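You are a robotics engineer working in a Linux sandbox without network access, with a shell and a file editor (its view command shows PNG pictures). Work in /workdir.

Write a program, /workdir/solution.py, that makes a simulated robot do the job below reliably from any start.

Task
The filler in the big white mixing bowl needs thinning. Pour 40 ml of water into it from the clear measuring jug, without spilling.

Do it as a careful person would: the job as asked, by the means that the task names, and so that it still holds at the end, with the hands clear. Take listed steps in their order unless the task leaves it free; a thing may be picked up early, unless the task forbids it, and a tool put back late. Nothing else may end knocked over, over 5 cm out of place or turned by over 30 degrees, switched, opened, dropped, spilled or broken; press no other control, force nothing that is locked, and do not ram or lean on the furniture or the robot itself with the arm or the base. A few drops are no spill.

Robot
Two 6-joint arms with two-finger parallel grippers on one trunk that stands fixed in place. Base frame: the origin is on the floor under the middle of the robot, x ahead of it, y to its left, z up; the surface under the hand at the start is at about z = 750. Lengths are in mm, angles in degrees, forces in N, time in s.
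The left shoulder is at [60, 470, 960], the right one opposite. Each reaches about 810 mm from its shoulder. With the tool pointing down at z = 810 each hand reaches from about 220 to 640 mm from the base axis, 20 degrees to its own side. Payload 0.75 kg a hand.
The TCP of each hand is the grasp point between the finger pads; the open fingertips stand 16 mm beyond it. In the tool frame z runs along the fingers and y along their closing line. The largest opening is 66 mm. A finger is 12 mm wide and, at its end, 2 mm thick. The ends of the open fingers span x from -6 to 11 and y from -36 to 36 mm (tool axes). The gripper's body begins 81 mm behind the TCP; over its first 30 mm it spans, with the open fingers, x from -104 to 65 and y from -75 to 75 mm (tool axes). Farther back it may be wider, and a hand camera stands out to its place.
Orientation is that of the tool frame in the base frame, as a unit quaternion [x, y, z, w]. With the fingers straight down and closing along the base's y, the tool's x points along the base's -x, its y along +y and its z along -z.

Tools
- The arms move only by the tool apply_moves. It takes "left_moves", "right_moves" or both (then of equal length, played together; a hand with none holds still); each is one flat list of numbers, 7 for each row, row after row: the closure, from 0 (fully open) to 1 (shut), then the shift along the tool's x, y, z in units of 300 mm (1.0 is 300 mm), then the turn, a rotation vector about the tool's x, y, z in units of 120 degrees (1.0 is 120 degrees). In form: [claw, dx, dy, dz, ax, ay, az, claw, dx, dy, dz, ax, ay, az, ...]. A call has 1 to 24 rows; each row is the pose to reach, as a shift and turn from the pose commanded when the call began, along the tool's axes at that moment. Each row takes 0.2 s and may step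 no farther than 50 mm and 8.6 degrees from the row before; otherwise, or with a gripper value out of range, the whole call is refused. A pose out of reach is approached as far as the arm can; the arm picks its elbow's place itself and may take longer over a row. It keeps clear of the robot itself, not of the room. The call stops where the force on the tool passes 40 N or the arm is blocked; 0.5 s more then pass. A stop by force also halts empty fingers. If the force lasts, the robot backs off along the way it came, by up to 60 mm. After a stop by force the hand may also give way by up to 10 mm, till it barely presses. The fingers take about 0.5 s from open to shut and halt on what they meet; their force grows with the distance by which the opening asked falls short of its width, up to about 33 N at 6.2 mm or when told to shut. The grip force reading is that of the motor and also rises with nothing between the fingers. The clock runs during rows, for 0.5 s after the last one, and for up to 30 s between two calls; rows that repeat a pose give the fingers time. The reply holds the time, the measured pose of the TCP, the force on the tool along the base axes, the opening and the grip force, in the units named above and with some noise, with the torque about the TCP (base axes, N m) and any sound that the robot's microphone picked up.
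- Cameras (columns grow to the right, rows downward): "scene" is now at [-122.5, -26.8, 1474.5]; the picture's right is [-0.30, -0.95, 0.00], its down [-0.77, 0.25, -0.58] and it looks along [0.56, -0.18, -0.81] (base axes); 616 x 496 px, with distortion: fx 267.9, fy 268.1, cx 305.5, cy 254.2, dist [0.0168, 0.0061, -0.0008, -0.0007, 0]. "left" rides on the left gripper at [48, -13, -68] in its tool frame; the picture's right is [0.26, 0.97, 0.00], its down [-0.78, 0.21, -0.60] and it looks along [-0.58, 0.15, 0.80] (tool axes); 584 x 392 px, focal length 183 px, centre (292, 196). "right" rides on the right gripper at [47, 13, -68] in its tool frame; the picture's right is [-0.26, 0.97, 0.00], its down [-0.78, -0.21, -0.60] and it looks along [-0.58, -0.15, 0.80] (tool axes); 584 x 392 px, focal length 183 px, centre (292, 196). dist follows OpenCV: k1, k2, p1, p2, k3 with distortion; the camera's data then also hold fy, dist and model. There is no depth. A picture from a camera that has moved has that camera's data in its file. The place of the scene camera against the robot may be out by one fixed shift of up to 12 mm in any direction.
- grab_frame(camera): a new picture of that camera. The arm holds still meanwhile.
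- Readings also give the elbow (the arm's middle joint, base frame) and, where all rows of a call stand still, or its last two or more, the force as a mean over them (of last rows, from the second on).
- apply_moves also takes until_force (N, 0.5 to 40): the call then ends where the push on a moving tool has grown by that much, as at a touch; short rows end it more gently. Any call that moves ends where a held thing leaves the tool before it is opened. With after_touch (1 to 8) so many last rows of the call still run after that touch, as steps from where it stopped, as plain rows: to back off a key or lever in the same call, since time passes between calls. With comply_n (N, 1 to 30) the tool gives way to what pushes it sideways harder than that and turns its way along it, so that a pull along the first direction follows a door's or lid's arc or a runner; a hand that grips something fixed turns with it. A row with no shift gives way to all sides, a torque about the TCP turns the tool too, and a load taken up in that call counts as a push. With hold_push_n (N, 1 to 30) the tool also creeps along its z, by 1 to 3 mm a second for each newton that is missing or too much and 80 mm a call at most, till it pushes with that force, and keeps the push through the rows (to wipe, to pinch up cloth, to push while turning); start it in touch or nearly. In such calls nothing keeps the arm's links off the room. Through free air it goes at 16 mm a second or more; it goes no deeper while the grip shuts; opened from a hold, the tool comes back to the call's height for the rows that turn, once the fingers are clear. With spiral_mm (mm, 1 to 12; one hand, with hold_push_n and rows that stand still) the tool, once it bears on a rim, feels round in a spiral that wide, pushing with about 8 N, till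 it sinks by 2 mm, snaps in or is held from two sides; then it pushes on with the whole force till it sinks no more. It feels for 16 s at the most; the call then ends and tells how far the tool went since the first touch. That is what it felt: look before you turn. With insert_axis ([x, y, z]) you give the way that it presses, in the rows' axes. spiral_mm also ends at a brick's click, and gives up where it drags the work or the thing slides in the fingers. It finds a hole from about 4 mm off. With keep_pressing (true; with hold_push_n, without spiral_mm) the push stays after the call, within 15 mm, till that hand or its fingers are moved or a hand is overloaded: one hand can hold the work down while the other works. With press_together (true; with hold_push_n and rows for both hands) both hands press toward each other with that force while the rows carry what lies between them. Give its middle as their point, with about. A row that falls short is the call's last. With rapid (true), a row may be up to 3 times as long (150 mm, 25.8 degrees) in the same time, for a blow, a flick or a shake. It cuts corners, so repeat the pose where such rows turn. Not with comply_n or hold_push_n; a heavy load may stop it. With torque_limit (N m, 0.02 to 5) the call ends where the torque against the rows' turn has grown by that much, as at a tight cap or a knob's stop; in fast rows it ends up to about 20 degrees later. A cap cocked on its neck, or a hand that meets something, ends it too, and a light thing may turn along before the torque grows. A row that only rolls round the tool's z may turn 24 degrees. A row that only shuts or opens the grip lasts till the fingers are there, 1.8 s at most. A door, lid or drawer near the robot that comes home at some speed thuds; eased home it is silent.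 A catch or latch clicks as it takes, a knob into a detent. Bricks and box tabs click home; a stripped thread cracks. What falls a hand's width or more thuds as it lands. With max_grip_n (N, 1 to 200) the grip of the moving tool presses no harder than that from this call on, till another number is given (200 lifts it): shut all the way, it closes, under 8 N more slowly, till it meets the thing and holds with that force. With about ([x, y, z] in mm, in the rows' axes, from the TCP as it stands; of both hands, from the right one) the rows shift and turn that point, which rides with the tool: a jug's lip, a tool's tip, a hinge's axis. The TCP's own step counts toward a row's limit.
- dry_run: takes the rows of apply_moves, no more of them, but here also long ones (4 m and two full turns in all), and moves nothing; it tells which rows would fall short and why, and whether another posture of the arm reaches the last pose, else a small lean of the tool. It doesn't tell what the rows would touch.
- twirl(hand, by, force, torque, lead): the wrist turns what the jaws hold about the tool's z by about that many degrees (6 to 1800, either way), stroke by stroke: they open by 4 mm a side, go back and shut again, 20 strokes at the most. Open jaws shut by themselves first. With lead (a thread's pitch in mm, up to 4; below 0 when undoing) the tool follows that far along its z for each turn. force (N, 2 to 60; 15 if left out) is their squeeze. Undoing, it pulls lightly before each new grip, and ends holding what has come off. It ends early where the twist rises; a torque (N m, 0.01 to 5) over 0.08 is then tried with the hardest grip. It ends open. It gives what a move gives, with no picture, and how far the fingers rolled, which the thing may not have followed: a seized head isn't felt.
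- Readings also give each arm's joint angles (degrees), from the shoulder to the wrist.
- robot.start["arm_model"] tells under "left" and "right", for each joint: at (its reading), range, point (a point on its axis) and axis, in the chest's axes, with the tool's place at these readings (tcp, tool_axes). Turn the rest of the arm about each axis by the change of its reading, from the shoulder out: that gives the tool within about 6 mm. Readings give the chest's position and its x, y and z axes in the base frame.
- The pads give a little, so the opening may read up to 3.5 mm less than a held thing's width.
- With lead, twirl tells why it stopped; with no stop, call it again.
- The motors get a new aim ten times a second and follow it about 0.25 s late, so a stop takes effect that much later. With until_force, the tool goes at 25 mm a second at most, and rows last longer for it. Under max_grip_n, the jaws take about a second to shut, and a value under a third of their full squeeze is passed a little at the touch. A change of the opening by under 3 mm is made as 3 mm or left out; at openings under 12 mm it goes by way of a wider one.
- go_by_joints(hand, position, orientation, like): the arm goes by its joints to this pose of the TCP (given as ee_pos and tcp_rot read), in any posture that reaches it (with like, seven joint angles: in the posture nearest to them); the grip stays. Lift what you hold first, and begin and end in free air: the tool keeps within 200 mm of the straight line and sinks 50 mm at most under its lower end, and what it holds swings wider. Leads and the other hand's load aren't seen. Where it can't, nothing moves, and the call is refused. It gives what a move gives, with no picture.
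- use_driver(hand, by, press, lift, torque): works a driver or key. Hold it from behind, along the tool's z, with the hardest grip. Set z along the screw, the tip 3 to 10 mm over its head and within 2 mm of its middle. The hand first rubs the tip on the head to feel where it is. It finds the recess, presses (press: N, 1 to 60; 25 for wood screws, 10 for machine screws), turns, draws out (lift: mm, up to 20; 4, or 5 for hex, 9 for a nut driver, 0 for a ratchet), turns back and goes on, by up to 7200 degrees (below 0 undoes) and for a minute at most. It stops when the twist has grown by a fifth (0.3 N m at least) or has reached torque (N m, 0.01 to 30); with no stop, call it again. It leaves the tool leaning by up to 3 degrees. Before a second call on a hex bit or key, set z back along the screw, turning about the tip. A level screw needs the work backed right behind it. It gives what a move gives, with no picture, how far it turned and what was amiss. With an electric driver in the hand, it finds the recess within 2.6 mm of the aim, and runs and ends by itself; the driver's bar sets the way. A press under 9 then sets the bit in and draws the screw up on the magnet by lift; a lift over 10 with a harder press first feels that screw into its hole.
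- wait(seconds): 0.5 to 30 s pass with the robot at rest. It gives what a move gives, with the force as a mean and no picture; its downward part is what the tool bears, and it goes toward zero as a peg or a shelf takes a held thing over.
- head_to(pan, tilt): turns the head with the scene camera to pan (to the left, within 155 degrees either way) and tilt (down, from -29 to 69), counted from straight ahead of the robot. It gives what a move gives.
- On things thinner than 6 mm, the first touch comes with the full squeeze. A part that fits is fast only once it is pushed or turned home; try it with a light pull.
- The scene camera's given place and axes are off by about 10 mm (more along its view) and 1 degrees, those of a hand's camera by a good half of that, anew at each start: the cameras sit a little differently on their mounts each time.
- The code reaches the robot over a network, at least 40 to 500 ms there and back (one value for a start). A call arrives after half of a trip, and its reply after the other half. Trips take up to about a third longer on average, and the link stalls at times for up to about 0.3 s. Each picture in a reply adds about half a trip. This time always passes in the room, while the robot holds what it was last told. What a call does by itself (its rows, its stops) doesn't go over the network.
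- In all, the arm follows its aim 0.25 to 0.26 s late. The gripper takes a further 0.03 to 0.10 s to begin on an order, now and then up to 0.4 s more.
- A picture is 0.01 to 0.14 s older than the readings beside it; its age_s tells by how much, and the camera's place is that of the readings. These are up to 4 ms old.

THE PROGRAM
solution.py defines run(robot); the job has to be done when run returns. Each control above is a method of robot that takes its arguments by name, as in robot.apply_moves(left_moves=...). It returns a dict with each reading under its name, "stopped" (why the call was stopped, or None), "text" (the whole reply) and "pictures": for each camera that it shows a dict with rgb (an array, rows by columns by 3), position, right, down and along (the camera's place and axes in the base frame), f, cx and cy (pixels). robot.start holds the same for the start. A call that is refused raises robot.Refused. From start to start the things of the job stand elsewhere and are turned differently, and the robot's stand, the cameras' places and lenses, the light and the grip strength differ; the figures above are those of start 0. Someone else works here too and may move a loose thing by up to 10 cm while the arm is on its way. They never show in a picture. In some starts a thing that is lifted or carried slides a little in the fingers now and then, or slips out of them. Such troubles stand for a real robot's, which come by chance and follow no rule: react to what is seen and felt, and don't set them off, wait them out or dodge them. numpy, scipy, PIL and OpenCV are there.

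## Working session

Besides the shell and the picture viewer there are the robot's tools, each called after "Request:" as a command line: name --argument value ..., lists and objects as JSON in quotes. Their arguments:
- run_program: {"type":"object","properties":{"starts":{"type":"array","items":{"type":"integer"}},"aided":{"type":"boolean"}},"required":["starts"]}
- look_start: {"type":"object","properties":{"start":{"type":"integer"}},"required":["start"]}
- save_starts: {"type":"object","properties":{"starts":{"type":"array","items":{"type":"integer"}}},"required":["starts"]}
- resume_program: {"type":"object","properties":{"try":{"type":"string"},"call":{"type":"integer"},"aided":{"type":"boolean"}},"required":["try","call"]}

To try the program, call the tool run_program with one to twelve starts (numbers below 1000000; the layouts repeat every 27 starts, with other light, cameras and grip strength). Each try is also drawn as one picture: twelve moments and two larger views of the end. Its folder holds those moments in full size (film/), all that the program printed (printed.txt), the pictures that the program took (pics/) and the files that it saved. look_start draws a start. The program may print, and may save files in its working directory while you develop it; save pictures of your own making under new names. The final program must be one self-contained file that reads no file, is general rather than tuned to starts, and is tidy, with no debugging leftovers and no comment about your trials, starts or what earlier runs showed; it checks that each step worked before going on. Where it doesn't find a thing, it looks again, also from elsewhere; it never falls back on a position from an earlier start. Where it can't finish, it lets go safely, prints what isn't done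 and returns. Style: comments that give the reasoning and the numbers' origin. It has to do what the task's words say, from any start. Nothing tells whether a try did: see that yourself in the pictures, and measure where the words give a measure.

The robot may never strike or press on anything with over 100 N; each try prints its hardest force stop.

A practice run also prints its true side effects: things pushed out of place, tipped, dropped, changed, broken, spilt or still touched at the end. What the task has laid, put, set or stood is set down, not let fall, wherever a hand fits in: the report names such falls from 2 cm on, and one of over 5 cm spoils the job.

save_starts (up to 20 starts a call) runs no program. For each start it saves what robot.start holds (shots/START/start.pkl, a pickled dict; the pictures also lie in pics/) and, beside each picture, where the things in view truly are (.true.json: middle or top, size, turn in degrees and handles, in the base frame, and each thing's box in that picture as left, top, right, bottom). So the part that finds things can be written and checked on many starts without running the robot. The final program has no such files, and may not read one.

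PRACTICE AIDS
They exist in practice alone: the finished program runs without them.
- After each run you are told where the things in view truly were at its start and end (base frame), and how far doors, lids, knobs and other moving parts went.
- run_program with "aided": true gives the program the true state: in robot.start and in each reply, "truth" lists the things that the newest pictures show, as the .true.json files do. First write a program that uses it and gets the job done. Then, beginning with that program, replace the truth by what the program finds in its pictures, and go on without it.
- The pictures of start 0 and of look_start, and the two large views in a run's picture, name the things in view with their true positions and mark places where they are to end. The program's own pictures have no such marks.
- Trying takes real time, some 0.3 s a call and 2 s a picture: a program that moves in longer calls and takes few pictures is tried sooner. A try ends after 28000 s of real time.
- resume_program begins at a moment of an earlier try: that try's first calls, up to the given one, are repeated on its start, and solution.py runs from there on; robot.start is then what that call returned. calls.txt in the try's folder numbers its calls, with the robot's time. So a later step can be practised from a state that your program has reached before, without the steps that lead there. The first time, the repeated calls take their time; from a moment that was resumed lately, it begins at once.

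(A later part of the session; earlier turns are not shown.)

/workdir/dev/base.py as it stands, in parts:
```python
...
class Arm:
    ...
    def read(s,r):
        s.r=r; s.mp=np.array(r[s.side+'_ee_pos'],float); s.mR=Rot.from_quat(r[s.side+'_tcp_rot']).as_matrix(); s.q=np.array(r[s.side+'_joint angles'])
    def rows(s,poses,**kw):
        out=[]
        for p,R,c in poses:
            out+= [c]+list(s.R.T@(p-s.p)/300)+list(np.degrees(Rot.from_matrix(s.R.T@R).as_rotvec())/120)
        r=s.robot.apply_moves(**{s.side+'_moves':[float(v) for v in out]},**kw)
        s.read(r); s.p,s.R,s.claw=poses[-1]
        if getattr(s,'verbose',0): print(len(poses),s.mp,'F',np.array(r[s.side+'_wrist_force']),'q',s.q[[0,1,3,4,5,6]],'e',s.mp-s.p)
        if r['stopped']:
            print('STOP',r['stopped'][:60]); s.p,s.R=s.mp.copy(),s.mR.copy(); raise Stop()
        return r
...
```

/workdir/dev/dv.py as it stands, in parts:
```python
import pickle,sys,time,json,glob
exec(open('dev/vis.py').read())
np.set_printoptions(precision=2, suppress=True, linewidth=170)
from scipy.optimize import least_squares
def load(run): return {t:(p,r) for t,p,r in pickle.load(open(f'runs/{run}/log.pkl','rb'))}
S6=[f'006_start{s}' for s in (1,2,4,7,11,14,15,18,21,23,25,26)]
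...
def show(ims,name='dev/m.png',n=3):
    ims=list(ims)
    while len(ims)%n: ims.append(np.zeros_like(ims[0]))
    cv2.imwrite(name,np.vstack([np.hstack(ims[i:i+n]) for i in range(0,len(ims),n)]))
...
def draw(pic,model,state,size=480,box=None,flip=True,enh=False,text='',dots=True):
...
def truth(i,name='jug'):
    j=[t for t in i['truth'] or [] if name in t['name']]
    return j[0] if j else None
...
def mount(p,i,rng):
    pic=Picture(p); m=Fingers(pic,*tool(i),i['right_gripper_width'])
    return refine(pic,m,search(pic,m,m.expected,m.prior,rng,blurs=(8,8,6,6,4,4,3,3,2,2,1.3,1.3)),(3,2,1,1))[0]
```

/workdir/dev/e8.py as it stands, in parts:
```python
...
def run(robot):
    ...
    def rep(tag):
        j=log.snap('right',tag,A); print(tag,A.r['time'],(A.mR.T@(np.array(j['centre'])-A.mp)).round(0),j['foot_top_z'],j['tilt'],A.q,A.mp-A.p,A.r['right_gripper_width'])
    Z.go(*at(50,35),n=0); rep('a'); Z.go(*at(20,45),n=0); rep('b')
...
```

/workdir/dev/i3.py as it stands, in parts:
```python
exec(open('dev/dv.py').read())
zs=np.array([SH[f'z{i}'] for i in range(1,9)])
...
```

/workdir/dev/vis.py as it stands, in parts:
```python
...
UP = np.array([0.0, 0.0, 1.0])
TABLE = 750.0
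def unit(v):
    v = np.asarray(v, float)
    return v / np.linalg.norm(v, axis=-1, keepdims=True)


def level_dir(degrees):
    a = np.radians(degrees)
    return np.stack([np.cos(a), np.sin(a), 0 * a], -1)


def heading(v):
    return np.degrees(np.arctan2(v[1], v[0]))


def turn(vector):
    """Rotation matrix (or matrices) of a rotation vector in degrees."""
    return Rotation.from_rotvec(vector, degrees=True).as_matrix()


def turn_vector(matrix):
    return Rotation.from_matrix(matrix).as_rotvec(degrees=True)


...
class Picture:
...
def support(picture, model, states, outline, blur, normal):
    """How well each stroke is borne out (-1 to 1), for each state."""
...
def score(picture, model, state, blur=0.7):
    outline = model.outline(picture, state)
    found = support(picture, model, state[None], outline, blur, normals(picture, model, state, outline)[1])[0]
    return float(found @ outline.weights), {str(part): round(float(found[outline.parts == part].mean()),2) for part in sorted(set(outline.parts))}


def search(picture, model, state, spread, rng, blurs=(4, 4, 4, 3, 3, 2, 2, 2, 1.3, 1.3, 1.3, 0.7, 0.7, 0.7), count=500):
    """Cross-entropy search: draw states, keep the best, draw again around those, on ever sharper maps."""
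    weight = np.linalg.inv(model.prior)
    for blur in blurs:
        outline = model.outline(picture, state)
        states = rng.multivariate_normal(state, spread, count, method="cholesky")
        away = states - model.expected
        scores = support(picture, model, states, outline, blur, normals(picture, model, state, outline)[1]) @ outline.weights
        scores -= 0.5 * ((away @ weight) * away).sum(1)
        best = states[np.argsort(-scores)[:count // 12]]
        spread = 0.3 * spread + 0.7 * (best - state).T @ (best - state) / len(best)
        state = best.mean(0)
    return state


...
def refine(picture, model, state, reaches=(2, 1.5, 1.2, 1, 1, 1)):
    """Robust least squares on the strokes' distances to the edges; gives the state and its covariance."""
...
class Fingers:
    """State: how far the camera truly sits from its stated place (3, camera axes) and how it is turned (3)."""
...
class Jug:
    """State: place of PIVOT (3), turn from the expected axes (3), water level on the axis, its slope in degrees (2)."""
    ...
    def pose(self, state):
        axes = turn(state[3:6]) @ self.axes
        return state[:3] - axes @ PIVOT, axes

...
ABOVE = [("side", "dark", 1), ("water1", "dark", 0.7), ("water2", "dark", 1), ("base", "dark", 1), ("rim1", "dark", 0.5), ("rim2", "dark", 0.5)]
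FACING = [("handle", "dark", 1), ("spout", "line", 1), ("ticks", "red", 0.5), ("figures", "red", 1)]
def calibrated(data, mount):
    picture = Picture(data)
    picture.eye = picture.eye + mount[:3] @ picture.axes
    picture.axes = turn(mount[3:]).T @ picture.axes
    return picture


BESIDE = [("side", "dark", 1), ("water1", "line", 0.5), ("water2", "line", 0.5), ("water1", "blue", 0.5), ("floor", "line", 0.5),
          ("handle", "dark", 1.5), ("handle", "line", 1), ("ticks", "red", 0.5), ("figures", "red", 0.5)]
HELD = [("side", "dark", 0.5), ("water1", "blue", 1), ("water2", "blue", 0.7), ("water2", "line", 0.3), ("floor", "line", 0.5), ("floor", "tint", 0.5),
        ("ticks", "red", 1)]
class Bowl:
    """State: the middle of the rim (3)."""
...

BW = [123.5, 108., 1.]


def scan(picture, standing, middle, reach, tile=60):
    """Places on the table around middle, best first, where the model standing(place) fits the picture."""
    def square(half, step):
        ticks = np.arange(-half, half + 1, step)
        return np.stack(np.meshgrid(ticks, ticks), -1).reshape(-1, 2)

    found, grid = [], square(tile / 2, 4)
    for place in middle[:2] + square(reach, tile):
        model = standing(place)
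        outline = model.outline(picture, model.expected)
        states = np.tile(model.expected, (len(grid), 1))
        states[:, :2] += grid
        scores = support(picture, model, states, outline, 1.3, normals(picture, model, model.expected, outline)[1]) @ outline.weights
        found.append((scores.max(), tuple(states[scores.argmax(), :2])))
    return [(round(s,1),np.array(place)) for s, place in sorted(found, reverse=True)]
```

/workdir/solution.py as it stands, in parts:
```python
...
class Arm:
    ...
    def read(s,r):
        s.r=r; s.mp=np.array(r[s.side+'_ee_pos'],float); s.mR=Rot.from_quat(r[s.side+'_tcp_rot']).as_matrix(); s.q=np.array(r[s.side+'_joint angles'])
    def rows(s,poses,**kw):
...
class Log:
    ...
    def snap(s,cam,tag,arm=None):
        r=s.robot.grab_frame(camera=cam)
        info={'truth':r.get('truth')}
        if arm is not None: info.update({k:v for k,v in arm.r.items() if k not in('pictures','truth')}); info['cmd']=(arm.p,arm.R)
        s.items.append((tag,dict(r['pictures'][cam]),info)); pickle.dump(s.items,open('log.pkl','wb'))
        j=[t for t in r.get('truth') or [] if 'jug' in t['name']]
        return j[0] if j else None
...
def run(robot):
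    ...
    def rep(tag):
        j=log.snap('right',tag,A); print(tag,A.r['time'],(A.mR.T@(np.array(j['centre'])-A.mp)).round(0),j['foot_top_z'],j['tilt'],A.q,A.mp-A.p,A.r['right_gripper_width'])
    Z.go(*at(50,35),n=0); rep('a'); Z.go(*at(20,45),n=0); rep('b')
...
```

```bash
cd /workdir; python - <<'E'
s=open('dev/vis.py').read()
s=s.replace("    return [(round(s,1),np.array(place)) for s, place in sorted(found, reverse=True)]","    return [(merit, np.array(place)) for merit, place in sorted(found, reverse=True)]")
s=s.replace("BW = [123.5, 108., 1.]","BW = [122.5, 107., 1.]")
s+='''

class Fit:
    """The best of a few searches for a model in a picture."""

    def __init__(self, picture, model, rng, widest=8, tries=2):
        blurs = [b for b in (8, 8, 6, 6, 4, 4, 4, 3, 3, 2, 2, 2, 1.3, 1.3, 1.3, 0.7, 0.7) if b <= widest]
        self.model, self.merit = model, -np.inf
        for _ in range(tries):
            state, spread = refine(picture, model, search(picture, model, model.expected, model.prior, rng, blurs))
            merit, parts = score(picture, model, state)
            if merit > self.merit:
                self.state, self.spread, self.merit, self.parts = state, spread, merit, parts
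'''
open('dev/vis.py','w').write(s)
E
cat > dev/job.py <<'E'


WRIST = 199.8
SHOULDER = np.array([60.0, -470.0, 960.0])
CAMERA = {"left": np.array([47.5, -12.7, -67.3]), "right": np.array([47.5, 12.6, -68.2])}
DOWN = np.diag([-1.0, 1.0, -1.0])
PARK = {"left": np.array([330.0, 380.0, 1090.0]), "right": np.array([330.0, -420.0, 1090.0])}
BAR = np.array([-93.5, 0.0, 90.0])
LIP = np.array([69.5, 0.0, 145.0])
RIM = 831.0


class Trouble(Exception):
    """A step did not work."""


class Blocked(Trouble):
    """A move was stopped."""


def frame(z, x):
    z = unit(z)
    x = unit(x - z * (x @ z))
    return np.column_stack([x, np.cross(z, x), z])


def wrist(tcp, tool):
    return tcp - WRIST * tool[:, 2]


def jug_axes(spout, tilt=0.0):
    return turn(spout * UP) @ turn([0, tilt, 0])


def lean(axes):
    return np.degrees(np.arccos(np.clip(axes[2, 2], -1, 1)))


class Arm:
    def __init__(self, robot, side):
        self.robot, self.side, self.claw = robot, side, 0.0
        self.note(robot.start)
        self.let_be()

    def note(self, reply):
        self.tcp = np.array(reply[self.side + "_ee_pos"], float)
        self.tool = Rotation.from_quat(reply[self.side + "_tcp_rot"]).as_matrix()
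        self.opening = reply[self.side + "_gripper_width"]
        self.time = reply["time"]

    def let_be(self):
        self.aim_tcp, self.aim_tool = self.tcp, self.tool
        self.droop, self.twist = np.zeros(3), np.eye(3)

    def rest(self, seconds):
        self.note(self.robot.wait(seconds=seconds))

    def play(self, poses):
        for first in range(0, len(poses), 24):
            rows = []
            for tcp, tool in poses[first:first + 24]:
                rows += [self.claw, *(tcp - self.aim_tcp) @ self.aim_tool / 300, *turn_vector(self.aim_tool.T @ tool) / 120]
            reply = self.robot.apply_moves(**{self.side + "_moves": [float(v) for v in rows]})
            self.note(reply)
            self.aim_tcp, self.aim_tool = tcp, tool
            if reply["stopped"]:
                self.let_be()
                raise Blocked(f"the {self.side} arm was stopped: {reply['stopped']}")

    def glide(self, centre, tool, step, swing, hold=1):
        start, change = wrist(self.aim_tcp, self.aim_tool), turn_vector(tool @ self.aim_tool.T)
        count = int(max(np.linalg.norm(centre - start) / step, np.linalg.norm(change) / swing)) + 1
        poses = []
        for part in np.linspace(0, 1, count + 1)[1:]:
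            axes = turn(part * change) @ self.aim_tool
            poses.append((start + part * (centre - start) + WRIST * axes[:, 2], axes))
        self.play(poses + poses[-1:] * hold)

    def go(self, tcp, tool, step=15, swing=3, rounds=2, within=4):
        centre = wrist(tcp, tool)
        self.glide(centre + self.droop, self.twist @ tool, step, swing)
        for _ in range(rounds):
            if np.linalg.norm(tcp - self.tcp) < within and np.linalg.norm(turn_vector(tool @ self.tool.T)) < within / 4:
                break
            self.droop = self.droop + 0.8 * (centre - wrist(self.tcp, self.tool))
            self.twist = turn(0.8 * turn_vector(tool @ self.tool.T)) @ self.twist
            self.glide(centre + self.droop, self.twist @ tool, 5, 1)

    def set_jaws(self, opening):
        self.claw = 1 - opening / 66
        self.play([(self.aim_tcp, self.aim_tool)] * 3)

    def look_from(self, target, bearing, elevation, distance, off=14, **pace):
        away = turn(bearing * UP) @ turn([0, -elevation, 0])[:, 0]
        tool = frame(-away, -UP) @ turn([0, off, 0])
        self.go(target + distance * away - tool @ CAMERA[self.side], tool, **pace)

    def park(self):
        self.go(PARK[self.side], DOWN, step=30, swing=5, rounds=0)


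INHAND = BESIDE + [("water1", "blue", 0.5), ("water2", "blue", 0.5)]
GAUGE = HELD + [("figures", "red", 1), ("rim1", "line", .5), ("rim2", "line", .5), ("base", "dark", .5)]


class Job:
    def __init__(self, robot):
        self.robot, self.rng = robot, np.random.default_rng(0)
        self.left, self.right = Arm(robot, "left"), Arm(robot, "right")
        self.mount, self.level = np.zeros(6), 35.0

    def picture(self, camera):
        data = self.robot.grab_frame(camera=camera)["pictures"][camera]
        if camera == "right":
            return calibrated(data, self.mount)
        return Picture(data, gap=3 if camera == "scene" else 5)

    def spot_bowl(self, picture, middle, reach):
        place = scan(picture, lambda place: Bowl([*place, RIM], [5, 5, 1]), middle, reach)[0][1]
        start = np.r_[place, RIM]
        model = Bowl(start, [4, 4, 4])
        model.prior += np.outer(start - picture.eye, start - picture.eye) * 0.04 ** 2
        return Fit(picture, model, self.rng, widest=2)

    def survey(self):
        self.left.park()
        self.right.park()
        self.robot.head_to(pan=-4, tilt=50)
        picture = self.picture("scene")
        self.bowl = self.spot_bowl(picture, np.array([600.0, -80.0]), 300).state
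        found = scan(picture, lambda place: Jug(picture, np.r_[place, TABLE], np.eye(3), 35, np.ones(9), ABOVE), np.array([400.0, -50.0]), 300)
        return found[0][1]

    def overview(self, place):
        arm = self.right
        arm.look_from(np.r_[place, TABLE + 70], 200, 55, 290, off=17, step=30, swing=5, rounds=1, within=10)
        picture = self.picture("right")
        fingers = Fit(picture, Fingers(picture, arm.tcp, arm.tool, arm.opening), self.rng)
        self.mount = self.mount + fingers.state
        picture.eye = picture.eye + fingers.state[:3] @ picture.axes
        picture.axes = turn(fingers.state[3:]).T @ picture.axes
        place = scan(picture, lambda place: Jug(picture, np.r_[place, TABLE], np.eye(3), 35, np.ones(9), ABOVE), place, 120, blur=3)[0][1]
        body = Fit(picture, Jug(picture, np.r_[place, TABLE], np.eye(3), 35, [8, 8, 5, .3, .3, .1, 8, .05, .05], ABOVE, 2.0), self.rng, widest=6)
        base, axes = body.model.pose(body.state)
        spread = [2, 2, 2, .3, .3, 3, 2, .05, .05]
        turned = [Jug(picture, base, axes @ jug_axes(a), body.state[6], spread, FACING) for a in range(0, 360, 3)]
        merits = [score(picture, model, model.expected, 1.3)[0] for model in turned]
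        self.merits = merits
        axes = turned[np.argmax(merits)].axes
        return Fit(picture, Jug(picture, base, axes, body.state[6], spread, ABOVE + FACING, 0.5), self.rng, widest=3)

    def plan_grip(self, base, spout):
        handle = base + jug_axes(spout) @ BAR
        self.side = 1 if level_dir(spout + 90) @ (handle - SHOULDER) > 0 else -1
        pitch = np.clip(45 - 0.3 * (np.linalg.norm((self.bowl - SHOULDER)[:2]) - 685), 32, 45)
        if handle[0] - 135 * level_dir(spout + 90 * self.side)[0] < 200:
            pitch = 45
        c, s = np.cos(np.radians(pitch)), np.sin(np.radians(pitch))
        self.hand_axes = frame(np.array([0, self.side * c, -s]), -UP)
        self.hand_place = BAR + 12 * self.hand_axes[:, 2]

    def hand(self, base, axes, back=0.0):
        tool = axes @ self.hand_axes
        return base + axes @ self.hand_place - back * tool[:, 2], tool

    def jug(self):
        axes = self.right.tool @ self.hand_axes.T
        return self.right.tcp - axes @ self.hand_place, axes

    def take(self, seen):
        arm = self.right
        base, axes = seen.model.pose(seen.state)
        self.level = seen.state[6]
        self.plan_grip(base, heading(axes[:, 0]))
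        axes = jug_axes(heading(axes[:, 0]))
        base = np.r_[base[:2], TABLE]
        arm.claw = 1 - 30 / 66
        arm.go(*self.hand(base + 70 * UP, axes, 125), step=25, swing=5, rounds=0)
        spread, wobble = [10, 10, 10, .3, .3, 3, 3, .05, .05], 2.5
        for back in (125, 55, 55, 55):
            arm.go(*self.hand(base, axes, back), step=12, rounds=3, within=3)
            seen = Fit(self.picture("right"), Jug(arm_picture(self), base, axes, self.level, spread, BESIDE, wobble), self.rng)
            base, axes = seen.model.pose(seen.state)
            spread, wobble = [3, 3, 3, .5, .5, 1, 1, .05, .05], 0.5
            if back == 55 and np.linalg.norm(self.hand(base, axes, back)[0] - arm.tcp) < 4:
                break
        arm.go(*self.hand(base, axes, 25), step=8, rounds=1, within=4)
        arm.go(*self.hand(base, axes), step=8, rounds=2, within=3)
        arm.set_jaws(0)
        self.home = base, axes
        self.home_droop = arm.droop
        self.hand_axes, self.hand_place = axes.T @ arm.tool, (arm.tcp - base) @ axes

    def carry(self, base, axes, **pace):
        self.right.go(*self.hand(base, axes), **pace)

    def high(self, base, axes):
        return base + UP * (1130 - wrist(*self.hand(base, axes))[2])

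    def station(self):
        if self.side > 0:
            return np.array([420.0, 20.0, 885.0]), jug_axes(-8), 85
        return np.array([470.0, -110.0, 885.0]), jug_axes(105), 150

    def lift(self):
        base, axes = self.home
        self.carry(base + 30 * UP, axes, step=6, rounds=1, within=8)
        self.carry(self.high(base, axes), axes, rounds=1, within=10)
        base, axes, _ = self.station()
        self.carry(self.high(base, axes), axes, rounds=0)

    def gauge(self):
        base, axes, bearing = self.station()
        self.carry(base, axes)
        self.left.look_from(base + 35 * UP, bearing, 33, 250, step=30, swing=5, rounds=1, within=8)
        self.right.rest(2)
        picture = self.picture("right")
        self.held = Fit(picture, Jug(picture, *self.jug(), self.level, [4, 4, 4, 2, 2, 2, 3, 2, 2], INHAND), self.rng)
        picture = self.picture("left")
        seen = Fit(picture, Jug(picture, *self.jug(), self.level, [12, 12, 12, 2, 2, 3, 3, 2, 2], GAUGE, 3), self.rng, tries=3)
        fits = [seen]
        for aside, elevation in ((-14, 30), (14, 30), (0, 36)):
            base, axes = seen.model.pose(seen.state)
            self.left.look_from(base + 33 * UP, bearing + aside, elevation, 195, rounds=1, within=6)
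            picture = self.picture("left")
            seen = Fit(picture, Jug(picture, base, axes, seen.state[6], [4, 4, 4, 1, 1, 1.5, 2, 2, 2], GAUGE, 1), self.rng, widest=6)
            fits.append(seen)
        self.left.look_from(base + 35 * UP, bearing, 35, 290, rounds=0)
        self.level = np.median([f.state[6] for f in fits])
        return fits

    def pour_pose(self, tilt, rise=0.0):
        """The wrist stays where it brings the lip over the bowl at 65 degrees."""
        outward = heading(self.bowl - SHOULDER)
        axes = jug_axes(outward - 90 * self.side, 65)
        centre = wrist(*self.hand(np.r_[self.bowl[:2], RIM + 90] - axes @ LIP, axes))
        reach = np.sqrt(545 ** 2 - (centre[2] + 20 - SHOULDER[2]) ** 2)
        self.short = max(np.linalg.norm((centre - SHOULDER)[:2]) - reach, 0)
        tool = jug_axes(outward - 90 * self.side, tilt) @ self.hand_axes
        return centre - self.short * level_dir(outward) + rise * UP + WRIST * tool[:, 2], tool

    def put_back(self):
        arm = self.right
        self.left.park()
        base, axes, _ = self.station()
        self.carry(self.high(base, axes), axes, rounds=0)
        base, axes = self.home
        self.carry(self.high(base, axes), axes, rounds=1)
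        self.carry(base + 30 * UP, axes, step=10)
        self.carry(base, axes, step=4, rounds=1)
        arm.droop = np.r_[arm.droop[:2], min(arm.droop[2] - 15, self.home_droop[2])]
        self.carry(base, axes, step=4, rounds=0)
        arm.set_jaws(30)
        arm.go(*self.hand(base, axes, 70), step=8, rounds=1, within=8)
        arm.go(*self.hand(base + 40 * UP, axes, 130), step=15, rounds=0)
E
python - <<'E'
s=open('/workdir/dev/job.py').read()
s=s.replace('''            seen = Fit(self.picture("right"), Jug(arm_picture(self), base''','''            picture = self.picture("right")
            seen = Fit(picture, Jug(picture, base''')
open('/workdir/dev/job.py','w').write(s)
s=open('/workdir/dev/vis.py').read()
s=s.replace("def scan(picture, standing, middle, reach, tile=60):","def scan(picture, standing, middle, reach, tile=60, blur=1.3):").replace("scores = support(picture, model, states, outline, 1.3, normals","scores = support(picture, model, states, outline, blur, normals")
open('/workdir/dev/vis.py','w').write(s)
E
cat > dev/debug.py <<'E'


import pickle, sys, traceback
np.set_printoptions(precision=1, suppress=True, linewidth=200)
LOG = {"pics": [], "calls": [], "fits": [], "notes": []}
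class Spy:
    def __init__(s, robot): s.robot = robot; s.start = robot.start; s.Refused = robot.Refused; s.last = robot.start
    def __getattr__(s, name):
        def call(**kw):
            r = getattr(s.robot, name)(**kw)
            if name == "grab_frame":
                c = kw["camera"]; d = dict(r["pictures"][c]); d["rgb"] = cv2.imencode(".png", d["rgb"])[1]
                LOG["pics"].append((c, d, dict(s.last, truth=r.get("truth"), call=len(LOG["calls"]))))
            else:
                s.last = {k: v for k, v in r.items() if k not in ("pictures", "truth")}
            LOG["calls"].append((name, sys._getframe(1).f_code.co_name, {k: v for k, v in r.items() if k not in ("pictures", "truth")}))
            return r
        return call
_init = Fit.__init__
def _fit(s, picture, model, *a, **k):
    _init(s, picture, model, *a, **k)
    d = dict(kind=type(model).__name__, where=sys._getframe(1).f_code.co_name, pic=len(LOG["pics"]) - 1, eye=picture.eye.copy(), cam=picture.axes.copy(), state=s.state, spread=s.spread, merit=s.merit, parts=s.parts,
             model={k: v for k, v in vars(model).items() if k != "picture"})
    LOG["fits"].append(d)
Fit.__init__ = _fit
def note(*a): LOG["notes"].append((len(LOG["calls"]), len(LOG["pics"]), a))
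def logged(f):
    def run(robot):
        try: f(Spy(robot))
        except Exception: print(traceback.format_exc()[-700:])
        finally: pickle.dump(LOG, open("log.pkl", "wb"))
    return run
E
cat > dev/x1.py <<'E'

def experiment(robot):
    job = Job(robot); arm = job.right
    job.take(job.overview(job.survey())); note("grip", job.side, arm.opening, job.hand_place, job.hand_axes, job.home); job.picture("right")
    job.lift(); job.gauge()
    def tilt(): return lean(job.jug()[1])
    z = np.linspace(3.67, 145, 200); r = 47.84 + 10.03 * z / 145
    def held(t, lip=62):
        t = np.radians(t); c = np.clip(((z - 145) / np.tan(t) + lip) / r, -1, 1)
        return np.trapezoid(r * r * (np.arccos(c) - c * np.sqrt(1 - c * c)), z) / 1000
    def vol(h): return np.pi * ((47.84 + 10.03 * h / 145) ** 3 - (47.84 + 10.03 * 3.67 / 145) ** 3) / (3 * 10.03 / 145) / 1000
    for over, dwell in DIPS:
        ts = np.arange(50, 80, .05); onset = ts[np.argmin([abs(held(t) - vol(job.level)) for t in ts])]
        arm.go(*job.pour_pose(15, 40), rounds=1, within=10); arm.go(*job.pour_pose(45, 30), rounds=0); arm.go(*job.pour_pose(onset - 8), swing=2, rounds=2, within=6)
        job.spot_bowl(job.picture("scene"), job.bowl, 120); job.picture("right")
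        centre, axis = wrist(arm.aim_tcp, arm.aim_tool), job.jug()[1][:, 1]
        for t in (onset - 5, onset - 3):
            arm.glide(centre, turn(axis * (t - tilt())) @ arm.aim_tool, 5, 0.7, 3)
        job.picture("right"); arm.rest(0.5); t0, a0 = arm.time, tilt()
        arm.glide(centre, turn(axis * (onset + over - tilt())) @ arm.aim_tool, 5, 0.7, 1); t1, a1 = arm.time, tilt()
        job.picture("right"); arm.rest(dwell); t2, a2 = arm.time, tilt()
        arm.glide(centre, turn(axis * -9) @ arm.aim_tool, 5, 1.5, 0); t3, a3 = arm.time, tilt()
        note("dip", onset, over, (t0, t1, t2, t3), (a0, a1, a2, a3), job.short)
        arm.go(*job.pour_pose(50, 35), swing=2, rounds=2, within=12); arm.go(*job.pour_pose(15, 40), rounds=0)
        job.gauge()
    job.put_back(); job.picture("right"); note("end")
DIPS = [(0, 3), (1.5, 3), (3, 1)]
run = logged(experiment)
E
cat dev/vis.py dev/job.py dev/debug.py dev/x1.py > solution.py; python -c "import solution"
```

```text
(no output)
```

Request:
run_program --starts '[1,2]' --aided true

```text
start 1: the program ran to its end; ended at 8 s after 4 calls; force stops 0; side effects: none; picture: runs/011_start1/film.png
truly, at the start (base frame, mm): measuring jug middle [310.0, -30.0, 822.0], turned 109.0 degrees; plastic mixing bowl middle [625.0, -144.0, 790.0], turned -90.0 degrees; tub lid middle [507.0, 83.0, 755.0], turned -90.0 degrees; plastic spoon middle [600.0, 59.0, 758.0], turned -72.0 degrees
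truly, at the end (base frame, mm): measuring jug middle [310.0, -30.0, 822.0], turned 109.0 degrees; plastic mixing bowl middle [625.0, -144.0, 790.0], turned -90.0 degrees; wooden tray middle [525.0, 575.0, 781.0], turned -90.0 degrees
^^^^^
  File "solution.py", line 676, in experiment
    job.take(job.overview(job.survey())); note("grip", job.side, arm.opening, job.hand_place, job.hand_axes, job.home); job.picture("right")
                          ~~~~~~~~~~^^
  File "solution.py", line 514, in survey
    self.bowl = self.spot_bowl(picture, np.array([600.0, -80.0]), 300).state
                ~~~~~~~~~~~~~~^^^^^^^^^^^^^^^^^^^^^^^^^^^^^^^^^^^^^^^^
  File "solution.py", line 506, in spot_bowl
    model.prior += np.outer(start - picture.eye, start - picture.eye) * 0.04 ** 2
numpy._core._exceptions._UFuncOutputCastingError: Cannot cast ufunc 'add' output from dtype('float64') to dtype('int64') with casting rule 'same_kind'

start 2: the program ran to its end; ended at 8 s after 4 calls; force stops 0; side effects: none; picture: runs/011_start2/film.png
truly, at the start (base frame, mm): measuring jug middle [311.0, -82.0, 822.0], turned -75.0 degrees; plastic mixing bowl middle [625.0, -194.0, 790.0], turned -90.0 degrees; tub lid middle [507.0, 33.0, 755.0], turned -90.0 degrees
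truly, at the end (base frame, mm): measuring jug middle [311.0, -82.0, 822.0], turned -75.0 degrees; plastic mixing bowl middle [625.0, -194.0, 790.0], turned -90.0 degrees; wooden tray middle [525.0, 525.0, 781.0], turned -90.0 degrees
^^^^^
  File "solution.py", line 676, in experiment
    job.take(job.overview(job.survey())); note("grip", job.side, arm.opening, job.hand_place, job.hand_axes, job.home); job.picture("right")
                          ~~~~~~~~~~^^
  File "solution.py", line 514, in survey
    self.bowl = self.spot_bowl(picture, np.array([600.0, -80.0]), 300).state
                ~~~~~~~~~~~~~~^^^^^^^^^^^^^^^^^^^^^^^^^^^^^^^^^^^^^^^^
  File "solution.py", line 506, in spot_bowl
    model.prior += np.outer(start - picture.eye, start - picture.eye) * 0.04 ** 2
numpy._core._exceptions._UFuncOutputCastingError: Cannot cast ufunc 'add' output from dtype('float64') to dtype('int64') with casting rule 'same_kind'
```

```bash
cd /workdir; sed -i 's/model = Bowl(start, \[4, 4, 4\])/model = Bowl(start, np.full(3, 4.0))/' dev/job.py
cat > dev/mock.py <<'E'
import pickle,sys,os,numpy as np
from scipy.spatial.transform import Rotation as R
sys.path.insert(0,'/workdir'); import solution
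L={t:p for t,p,r in pickle.load(open('runs/006_start1/log.pkl','rb'))}
class Robot:
    class Refused(Exception): pass
    def __init__(s):
        s.start=pickle.load(open('shots/1/start.pkl','rb')); s.r={k:v for k,v in s.start.items() if k!='pictures'}
    def apply_moves(s,**k):
        for side in('left','right'):
            if side+'_moves' in k:
                rows=np.reshape(k[side+'_moves'],(-1,7)); d=np.diff(np.vstack([np.zeros(7),rows]),axis=0)
                assert len(rows)<=24 and np.linalg.norm(d[:,1:4],axis=1).max()*300<=50 and np.linalg.norm(d[:,4:],axis=1).max()*120<=8.6
                row=rows[-1]; Q=R.from_quat(s.r[side+'_tcp_rot']); s.r[side+'_ee_pos']=s.r[side+'_ee_pos']+Q.apply(row[1:4]*300); s.r[side+'_tcp_rot']=(Q*R.from_rotvec(row[4:]*120,degrees=True)).as_quat()
                s.r[side+'_gripper_width']=max(66*(1-row[0]),9.6); s.r['time']+=len(rows)*.2+.7
        return dict(s.r,stopped=None)
    def wait(s,seconds): s.r['time']+=seconds; return dict(s.r,stopped=None)
    def head_to(s,**k): return dict(s.r,stopped=None)
    def grab_frame(s,camera):
        if camera=='scene': return {'pictures':{camera:L['scene']}}
        Q=R.from_quat(s.r[camera+'_tcp_rot']); p=dict(L['over']); p.update(position=s.r[camera+'_ee_pos']+Q.apply([47,13,-68]),right=Q.apply([-.26,.97,0]),down=Q.apply([-.78,-.21,-.6]),along=Q.apply([-.58,-.15,.8]))
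        return {'pictures':{camera:p}}
os.makedirs('/tmp/mock',exist_ok=True); r=Robot(); os.chdir('/tmp/mock'); solution.run(r); print('mock ok',r.r['time'])
E
cat dev/vis.py dev/job.py dev/debug.py dev/x1.py > solution.py; time python dev/mock.py
```

```text
mock ok 216.20000000000005
real	0m32.952s
user	0m31.517s
sys	0m1.659s
```

Request:
run_program --starts '[1,2]' --aided true

```text
start 1: the program ran to its end; ended at 310 s after 155 calls; force stops 0; side effects: none; picture: runs/012_start1/film.png
truly, at the start (base frame, mm): measuring jug middle [310.0, -30.0, 822.0], turned 109.0 degrees; plastic mixing bowl middle [625.0, -144.0, 790.0], turned -90.0 degrees; tub lid middle [507.0, 83.0, 755.0], turned -90.0 degrees; plastic spoon middle [600.0, 59.0, 758.0], turned -72.0 degrees
truly, at the end (base frame, mm): measuring jug middle [349.0, -38.0, 822.0], turned 88.0 degrees; plastic mixing bowl middle [625.0, -144.0, 791.0], turned -90.0 degrees; tub lid middle [507.0, 83.0, 755.0], turned -90.0 degrees; plastic spoon middle [600.0, 59.0, 758.0], turned -72.0 degrees; plastic drop sheet middle [646.0, -12.0, 752.0], its own corners [[421.0, 338.0, 764.0], [432.0, -359.0, 756.0], [857.0, -352.0, 751.0], [809.0, 333.0, 757.0]], 100% lying open; wooden tray middle [525.0, 575.0, 781.0], turned -90.0 degrees; filler tub middle [732.0, 37.0, 786.0], turned -76.0 degrees
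^^^^^^^^^^
  File "solution.py", line 580, in carry
    self.right.go(*self.hand(base, axes), **pace)
    ~~~~~~~~~~~~~^^^^^^^^^^^^^^^^^^^^^^^^^^^^^^^^
  File "solution.py", line 471, in go
    self.glide(centre + self.droop, self.twist @ tool, 5, 1)
    ~~~~~~~~~~^^^^^^^^^^^^^^^^^^^^^^^^^^^^^^^^^^^^^^^^^^^^^^
  File "solution.py", line 461, in glide
    self.play(poses + poses[-1:] * hold)
    ~~~~~~~~~^^^^^^^^^^^^^^^^^^^^^^^^^^^
  File "solution.py", line 452, in play
    raise Blocked(f"the {self.side} arm was stopped: {reply['stopped']}")
<run_path>.Blocked: the right arm was stopped: stopped in row 4 (right hand): the held thing left the tool; the commanded pose is now the measured one

start 2: the program ran to its end; ended at 301 s after 152 calls; force stops 1, the hardest at 40 N; side effects: water jug is still touched; picture: runs/012_start2/film.png
truly, at the start (base frame, mm): measuring jug middle [311.0, -82.0, 822.0], turned -75.0 degrees; plastic mixing bowl middle [625.0, -194.0, 790.0], turned -90.0 degrees; tub lid middle [507.0, 33.0, 755.0], turned -90.0 degrees
truly, at the end (base frame, mm): measuring jug middle [323.0, -72.0, 828.0], turned -70.0 degrees; plastic mixing bowl middle [625.0, -194.0, 791.0], turned -90.0 degrees; tub lid middle [507.0, 33.0, 755.0], turned -90.0 degrees; plastic spoon middle [600.0, 9.0, 758.0], turned -72.0 degrees; plastic drop sheet middle [646.0, -62.0, 752.0], its own corners [[421.0, 288.0, 764.0], [432.0, -409.0, 756.0], [857.0, -402.0, 751.0], [809.0, 283.0, 757.0]], 100% lying open; wooden tray middle [525.0, 525.0, 781.0], turned -90.0 degrees; filler tub middle [732.0, -13.0, 786.0], turned -76.0 degrees
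self.hand(base, axes), **pace)
    ~~~~~~~~~~~~~^^^^^^^^^^^^^^^^^^^^^^^^^^^^^^^^
  File "solution.py", line 465, in go
    self.glide(centre + self.droop, self.twist @ tool, step, swing)
    ~~~~~~~~~~^^^^^^^^^^^^^^^^^^^^^^^^^^^^^^^^^^^^^^^^^^^^^^^^^^^^^
  File "solution.py", line 461, in glide
    self.play(poses + poses[-1:] * hold)
    ~~~~~~~~~^^^^^^^^^^^^^^^^^^^^^^^^^^^
  File "solution.py", line 452, in play
    raise Blocked(f"the {self.side} arm was stopped: {reply['stopped']}")
<run_path>.Blocked: the right arm was stopped: stopped in row 4 (right hand): the force on the tool passed its limit at 40 N (the readings are from after the stop); the commanded pose is now the measured one
```

```bash
cd /workdir; cat > dev/an.py <<'E'
exec(open('dev/dv.py').read())
exec(open('dev/job.py').read())
np.set_printoptions(precision=1)
def getlog(run):
    L=pickle.load(open(f'runs/{run}/log.pkl','rb')); return L
def pdata(L,k):
    d=dict(L['pics'][k][1]); d['rgb']=cv2.imdecode(d['rgb'],-1); return d
def fitpic(L,f):
    pic=Picture(pdata(L,f['pic']),gap=3 if L['pics'][f['pic']][0]=='scene' else 5); pic.eye,pic.axes=f['eye'],f['cam']
    m=object.__new__(globals()[f['kind']]); vars(m).update(f['model']); m.picture=pic; return pic,m
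def vol(h): return np.pi*((47.84+10.03*h/145)**3-(47.84+10.03*3.67/145)**3)/(3*10.03/145)/1000
def inhand(L):
    for k,(c,d,i) in enumerate(L['pics']):
        j=truth(i)
        if j and i['right_gripper_width']<20:
            P,R=tool(i); print(k,c[0],round(i['time']),(R.T@(np.array(j['centre'])-P)).round(),j.get('tilt'),j['yaw'],j['foot_top_z'][0],i['right_gripper_width'],end=' | ' if k%2 else '\n')
    print()
def fits(L,where=None):
    for n,f in enumerate(L['fits']):
        if where and f['where'] not in where: continue
        print(n,f['pic'],f['where'],L['pics'][f['pic']][0][0],f['kind'],(f['state']-f['model']['expected']),f['state'][6:].round(2).tolist() if f['kind']=='Jug' else '',round(f['merit']))
def calls(L,a,b,side='right'):
    for n,(name,w,r) in list(enumerate(L['calls']))[a:b]:
        if name!='grab_frame': print(n+1,name[:5],round(r['time']),np.array(r[side+'_ee_pos']),np.array(r[side+'_joint angles'])[[0,1,3,4,5,6]].round(),np.array(r[side+'_wrist_force']).round(),r[side+'_gripper_width'],(r['stopped'] or '')[:50])
def overlay(L,ns,n=4,size=440,**k):
    show([draw(*fitpic(L,L['fits'][i]),L['fits'][i]['state'],size=size,text=str(i),flip=L['pics'][L['fits'][i]['pic']][0]!='scene',**k) for i in ns],n=n)
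def raw(L,ks,n=3):
    show([cv2.putText(cv2.cvtColor(pdata(L,k)['rgb'],cv2.COLOR_RGB2BGR)[::-1,::-1].copy(),str(k),(5,20),0,.7,(0,255,255),2) for k in ks],n=n)
E
python - <<'E'
exec(open('dev/an.py').read())
for r in ('012_start1','012_start2'):
    L=getlog(r); inhand(L); calls(L,-8,None)
    for n in L['notes']: print(n[:2],n[2][0],*[np.round(np.array(x),2).tolist() for x in n[2][1:4 if n[2][0]=='grip' else None]])
E
```

```text
5 r 37 [ 18. -67.  10.] 0 106.0 750.0 9.8 | 6 r 63 [ 11. -77.  12.] 3 168.0 882.0 9.4
7 l 63 [ 11. -77.  12.] 3 168.0 882.0 9.4 | 8 l 68 [ 12. -78.  12.] 3 168.0 882.0 9.4
9 l 74 [ 11. -78.  13.] 3 168.0 882.0 9.4 | 10 l 78 [ 12. -78.  13.] 3 168.0 882.0 9.4
11 s 93 [ 23. -83.  19.] 57 111.0 829.0 9.8 | 12 r 93 [ 24. -84.  19.] 57 111.0 829.0 9.8
13 r 99 [ 24. -83.  19.] 62 108.0 835.0 9.8 | 14 r 103 [ 24. -84.  19.] 65 107.0 840.0 9.8
15 r 129 [ 18. -78.  20.] 1 167.0 876.0 9.4 | 16 l 129 [ 18. -78.  19.] 1 167.0 876.0 9.4
17 l 134 [ 19. -78.  20.] 1 167.0 877.0 9.8 | 18 l 140 [ 18. -77.  20.] 1 167.0 877.0 9.4
19 l 144 [ 18. -77.  20.] 1 167.0 878.0 9.8 | 20 s 162 [ 28. -83.  27.] 60 110.0 821.0 9.4
21 r 162 [ 28. -83.  27.] 60 110.0 821.0 9.4 | 22 r 167 [ 28. -84.  27.] 64 109.0 830.0 9.4
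23 r 171 [ 29. -85.  27.] 69 107.0 842.0 9.4 | 24 r 198 [ 24. -77.  32.] 3 170.0 859.0 9.4
25 l 198 [ 24. -77.  32.] 3 170.0 859.0 9.4 | 26 l 203 [ 24. -78.  32.] 3 170.0 859.0 9.4
27 l 209 [ 24. -78.  32.] 3 170.0 859.0 9.4 | 28 l 214 [ 24. -78.  33.] 3 170.0 860.0 9.4
29 s 231 [ 28. -83.  37.] 64 118.0 833.0 9.1 | 30 r 231 [ 28. -84.  37.] 64 118.0 832.0 9.1
31 r 237 [ 27. -84.  37.] 68 116.0 841.0 9.1 | 32 r 241 [ 27. -86.  36.] 73 115.0 858.0 9.4
33 r 266 [ 24. -76.  45.] 7 171.0 847.0 8.4 | 34 l 266 [ 25. -76.  46.] 7 171.0 846.0 8.4
35 l 272 [ 25. -76.  46.] 7 171.0 846.0 8.8 | 36 l 278 [ 29. -73.  48.] 11 171.0 835.0 8.8
37 l 282 [ 29. -74.  47.] 11 171.0 835.0 8.8 | 
148 apply 293 [328.3  42.1 984.8] [ 56.  21.  87.  33.  35. -48.] [ -2.  -3. -11.] 8.8 
149 apply 298 [ 307.7   37.3 1005.4] [ 77.  26.  76. -47.  60.  78.] [ -2. -19.  -5.] 8.8 
150 apply 300 [307.   40.5 993.5] [ 77.  27.  75. -46.  60.  77.] [ -5. -19.  -5.] 8.8 
151 apply 303 [309.5  43.6 881.5] [ 77.  36.  84. -56.  49.  93.] [-2.  2.  7.] 8.4 
152 apply 304 [308.1  41.6 874.6] [ 77.  36.  84. -56.  49.  93.] [-2.  3.  6.] 8.4 
153 apply 305 [307.1  39.8 869.8] [ 77.  37.  84. -56.  49.  93.] [0. 4. 5.] 8.4 
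154 apply 308 [306.7  48.6 861.9] [ 77.  38.  84. -60.  47.  97.] [-4.  1. 18.] 8.8 
155 apply 310 [308.4  34.3 822. ] [ 76.  42.  85. -57.  46.  98.] [ 1. -2.  1.] 0.0 stopped in row 4 (right hand): the held thing left
(20, 5) grip 1 9.8 [-95.31, 11.1, 86.16]
(56, 15) dip 63.8 0 [100.8, 102.6, 106.8, 108.9] [61.14, 63.82, 63.7, 55.39] 0
(91, 24) dip 66.05 1.5 [168.8, 171.2, 175.3, 177.5] [62.68, 67.54, 67.66, 59.29] 0
(126, 33) dip 69.1 3 [238.5, 241.3, 243.4, 245.6] [65.94, 72.18, 72.23, 63.47] 0
5 r 42 [17. 90.  4.] 0 -74.0 750.0 9.5 | 6 r 61 [20. 87. 25.] 14 -78.0 848.0 9.9
7 l 61 [21. 86. 25.] 14 -78.0 847.0 9.9 | 8 l 68 [20. 86. 25.] 15 -78.0 846.0 9.9
9 l 72 [20. 86. 25.] 15 -78.0 845.0 9.9 | 10 l 78 [20. 86. 24.] 15 -78.0 844.0 9.9
11 s 91 [11. 81. 23.] 61 -76.0 825.0 9.7 | 12 r 91 [11. 81. 23.] 61 -76.0 825.0 9.7
13 r 98 [10. 80. 22.] 66 -77.0 834.0 9.7 | 14 r 101 [ 9. 79. 22.] 69 -79.0 845.0 9.7
15 r 129 [20. 87. 23.] 13 -78.0 861.0 9.7 | 16 l 129 [20. 87. 23.] 13 -78.0 861.0 9.7
17 l 137 [20. 87. 24.] 13 -78.0 860.0 9.7 | 18 l 143 [19. 87. 24.] 13 -78.0 859.0 9.7
19 l 146 [19. 87. 24.] 13 -78.0 859.0 9.7 | 20 s 161 [12. 81. 22.] 61 -75.0 826.0 9.5
21 r 161 [13. 82. 23.] 61 -75.0 826.0 9.5 | 22 r 167 [12. 80. 23.] 66 -75.0 837.0 9.5
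23 r 171 [12. 79. 22.] 70 -77.0 848.0 9.5 | 24 r 197 [24. 86. 26.] 14 -77.0 856.0 9.5
25 l 197 [24. 86. 26.] 14 -77.0 856.0 9.5 | 26 l 204 [24. 87. 26.] 14 -77.0 855.0 9.5
27 l 210 [24. 87. 26.] 14 -77.0 854.0 9.5 | 28 l 214 [24. 86. 26.] 14 -77.0 854.0 9.5
29 s 228 [16. 81. 25.] 60 -74.0 826.0 9.5 | 30 r 228 [16. 81. 25.] 60 -74.0 825.0 9.5
31 r 235 [14. 81. 24.] 65 -75.0 835.0 9.5 | 32 r 239 [14. 79. 24.] 71 -77.0 851.0 9.5
33 r 263 [27. 86. 30.] 12 -77.0 851.0 9.5 | 34 l 263 [27. 86. 30.] 12 -77.0 851.0 9.5
35 l 269 [28. 87. 29.] 13 -77.0 850.0 9.5 | 36 l 274 [27. 87. 29.] 13 -77.0 850.0 9.5
37 l 277 [27. 87. 29.] 13 -77.0 849.0 9.5 | 
145 apply 286 [ 500.4 -195.3  980.2] [ 38.  10. 104. -35.  28.  50.] [  2.  -0. -11.] 9.5 
146 apply 289 [ 343.9 -165.   989.4] [ 62.  -3. 120. -51.  44.  83.] [10. 14. -4.] 9.5 
147 apply 293 [ 344.3 -163.9  880.3] [ 62.  10. 129. -81.  33. 120.] [-1.  3.  4.] 9.5 
148 apply 294 [ 343.  -165.6  868.7] [ 62.  12. 129. -81.  33. 121.] [-3. -2.  4.] 9.5 
149 apply 295 [ 344.4 -167.2  866.8] [ 62.  12. 129. -81.  32. 121.] [ -6. -10.   7.] 9.3 
150 apply 298 [ 351.2 -162.6  853. ] [ 61.  15. 129. -90.  32. 133.] [-3. -9. 23.] 10.1 
151 apply 300 [ 352.6 -165.3  847.5] [ 61.  16. 129. -91.  33. 133.] [ 1. -6. 30.] 11.4 
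152 apply 301 [ 352.2 -162.6  845.5] [ 61.  17. 129. -92.  33. 136.] [-3. -2. -1.] 11.8 stopped in row 4 (right hand): the force on the to
(23, 5) grip -1 9.5 [-90.32, -10.4, 84.57]
(56, 15) dip 64.45 0 [99.3, 101.3, 105.6, 107.8] [61.25, 64.73, 64.7, 55.9] 0
(91, 24) dip 64.45 1.5 [168.7, 171.1, 175.4, 177.6] [61.57, 65.59, 65.67, 57.32] 0
(125, 33) dip 64.0 3 [236.5, 239.3, 241.6, 243.9] [60.96, 66.7, 66.82, 58.54] 0
```

```bash
cd /workdir; python - <<'E'
exec(open('dev/an.py').read())
ims=[]
for r,ks in (('012_start1',(5,7,34)),('012_start2',(5,6,9))):
    L=getlog(r)
    for k in ks: ims.append(cv2.putText(cv2.cvtColor(pdata(L,k)['rgb'],cv2.COLOR_RGB2BGR)[::-1,::-1].copy(),r[4:]+' '+str(k),(5,20),0,.7,(0,255,255),2))
show(ims,n=3)
calls(L,17,32)
E
```

```text
18 apply 34 [ 326.4 -172.1  853.7] [ 64.  13. 132. -83.  34. 125.] [ -8. -10.   6.] 29.8 
19 apply 35 [ 328.3 -171.2  851.3] [ 64.  13. 132. -84.  34. 126.] [-3. -4.  6.] 29.8 
20 apply 37 [ 343.8 -167.   835.6] [ 62.  17. 130. -90.  32. 131.] [ -8. -12.  11.] 29.8 
21 apply 38 [ 344.8 -166.3  835.2] [ 62.  17. 130. -91.  32. 132.] [ -8. -10.  12.] 29.8 
22 apply 40 [ 344.  -166.9  834.7] [ 62.  17. 130. -90.  32. 131.] [-5. -7. 13.] 30.0 
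23 apply 42 [ 343.9 -166.   834.4] [ 62.  17. 130. -90.  32. 131.] [-3. -1. 13.] 9.5 
25 apply 44 [ 339.7 -172.3  842.2] [ 62.  15. 130. -81.  32. 120.] [  3.   5. -12.] 9.3 
26 apply 46 [ 343.1 -169.5  857.7] [ 62.  13. 129. -79.  33. 118.] [  1.   5. -13.] 9.5 
27 apply 49 [ 343.3 -165.2  978.4] [ 62.  -2. 120. -50.  44.  82.] [  2.   2. -14.] 9.9 
28 apply 52 [ 501.5 -196.1  992.8] [ 38.  10. 102. -32.  30.  46.] [-11.  -9.  -5.] 9.9 
29 apply 54 [ 504.7 -194.4  979.4] [ 38.  11. 104. -36.  27.  51.] [2. 1. 4.] 9.9 
30 apply 55 [ 503.4 -194.6  972.4] [ 38.  11. 105. -38.  26.  53.] [2. 1. 4.] 9.9 
31 apply 59 [ 502.9 -194.6  970.9] [ 38.  11. 105. -38.  26.  53.] [-0. -1.  2.] 9.9 
32 wait 61 [ 502.7 -194.5  969.9] [ 38.  11. 105. -38.  26.  53.] [-0. -1.  1.] 9.9 
```

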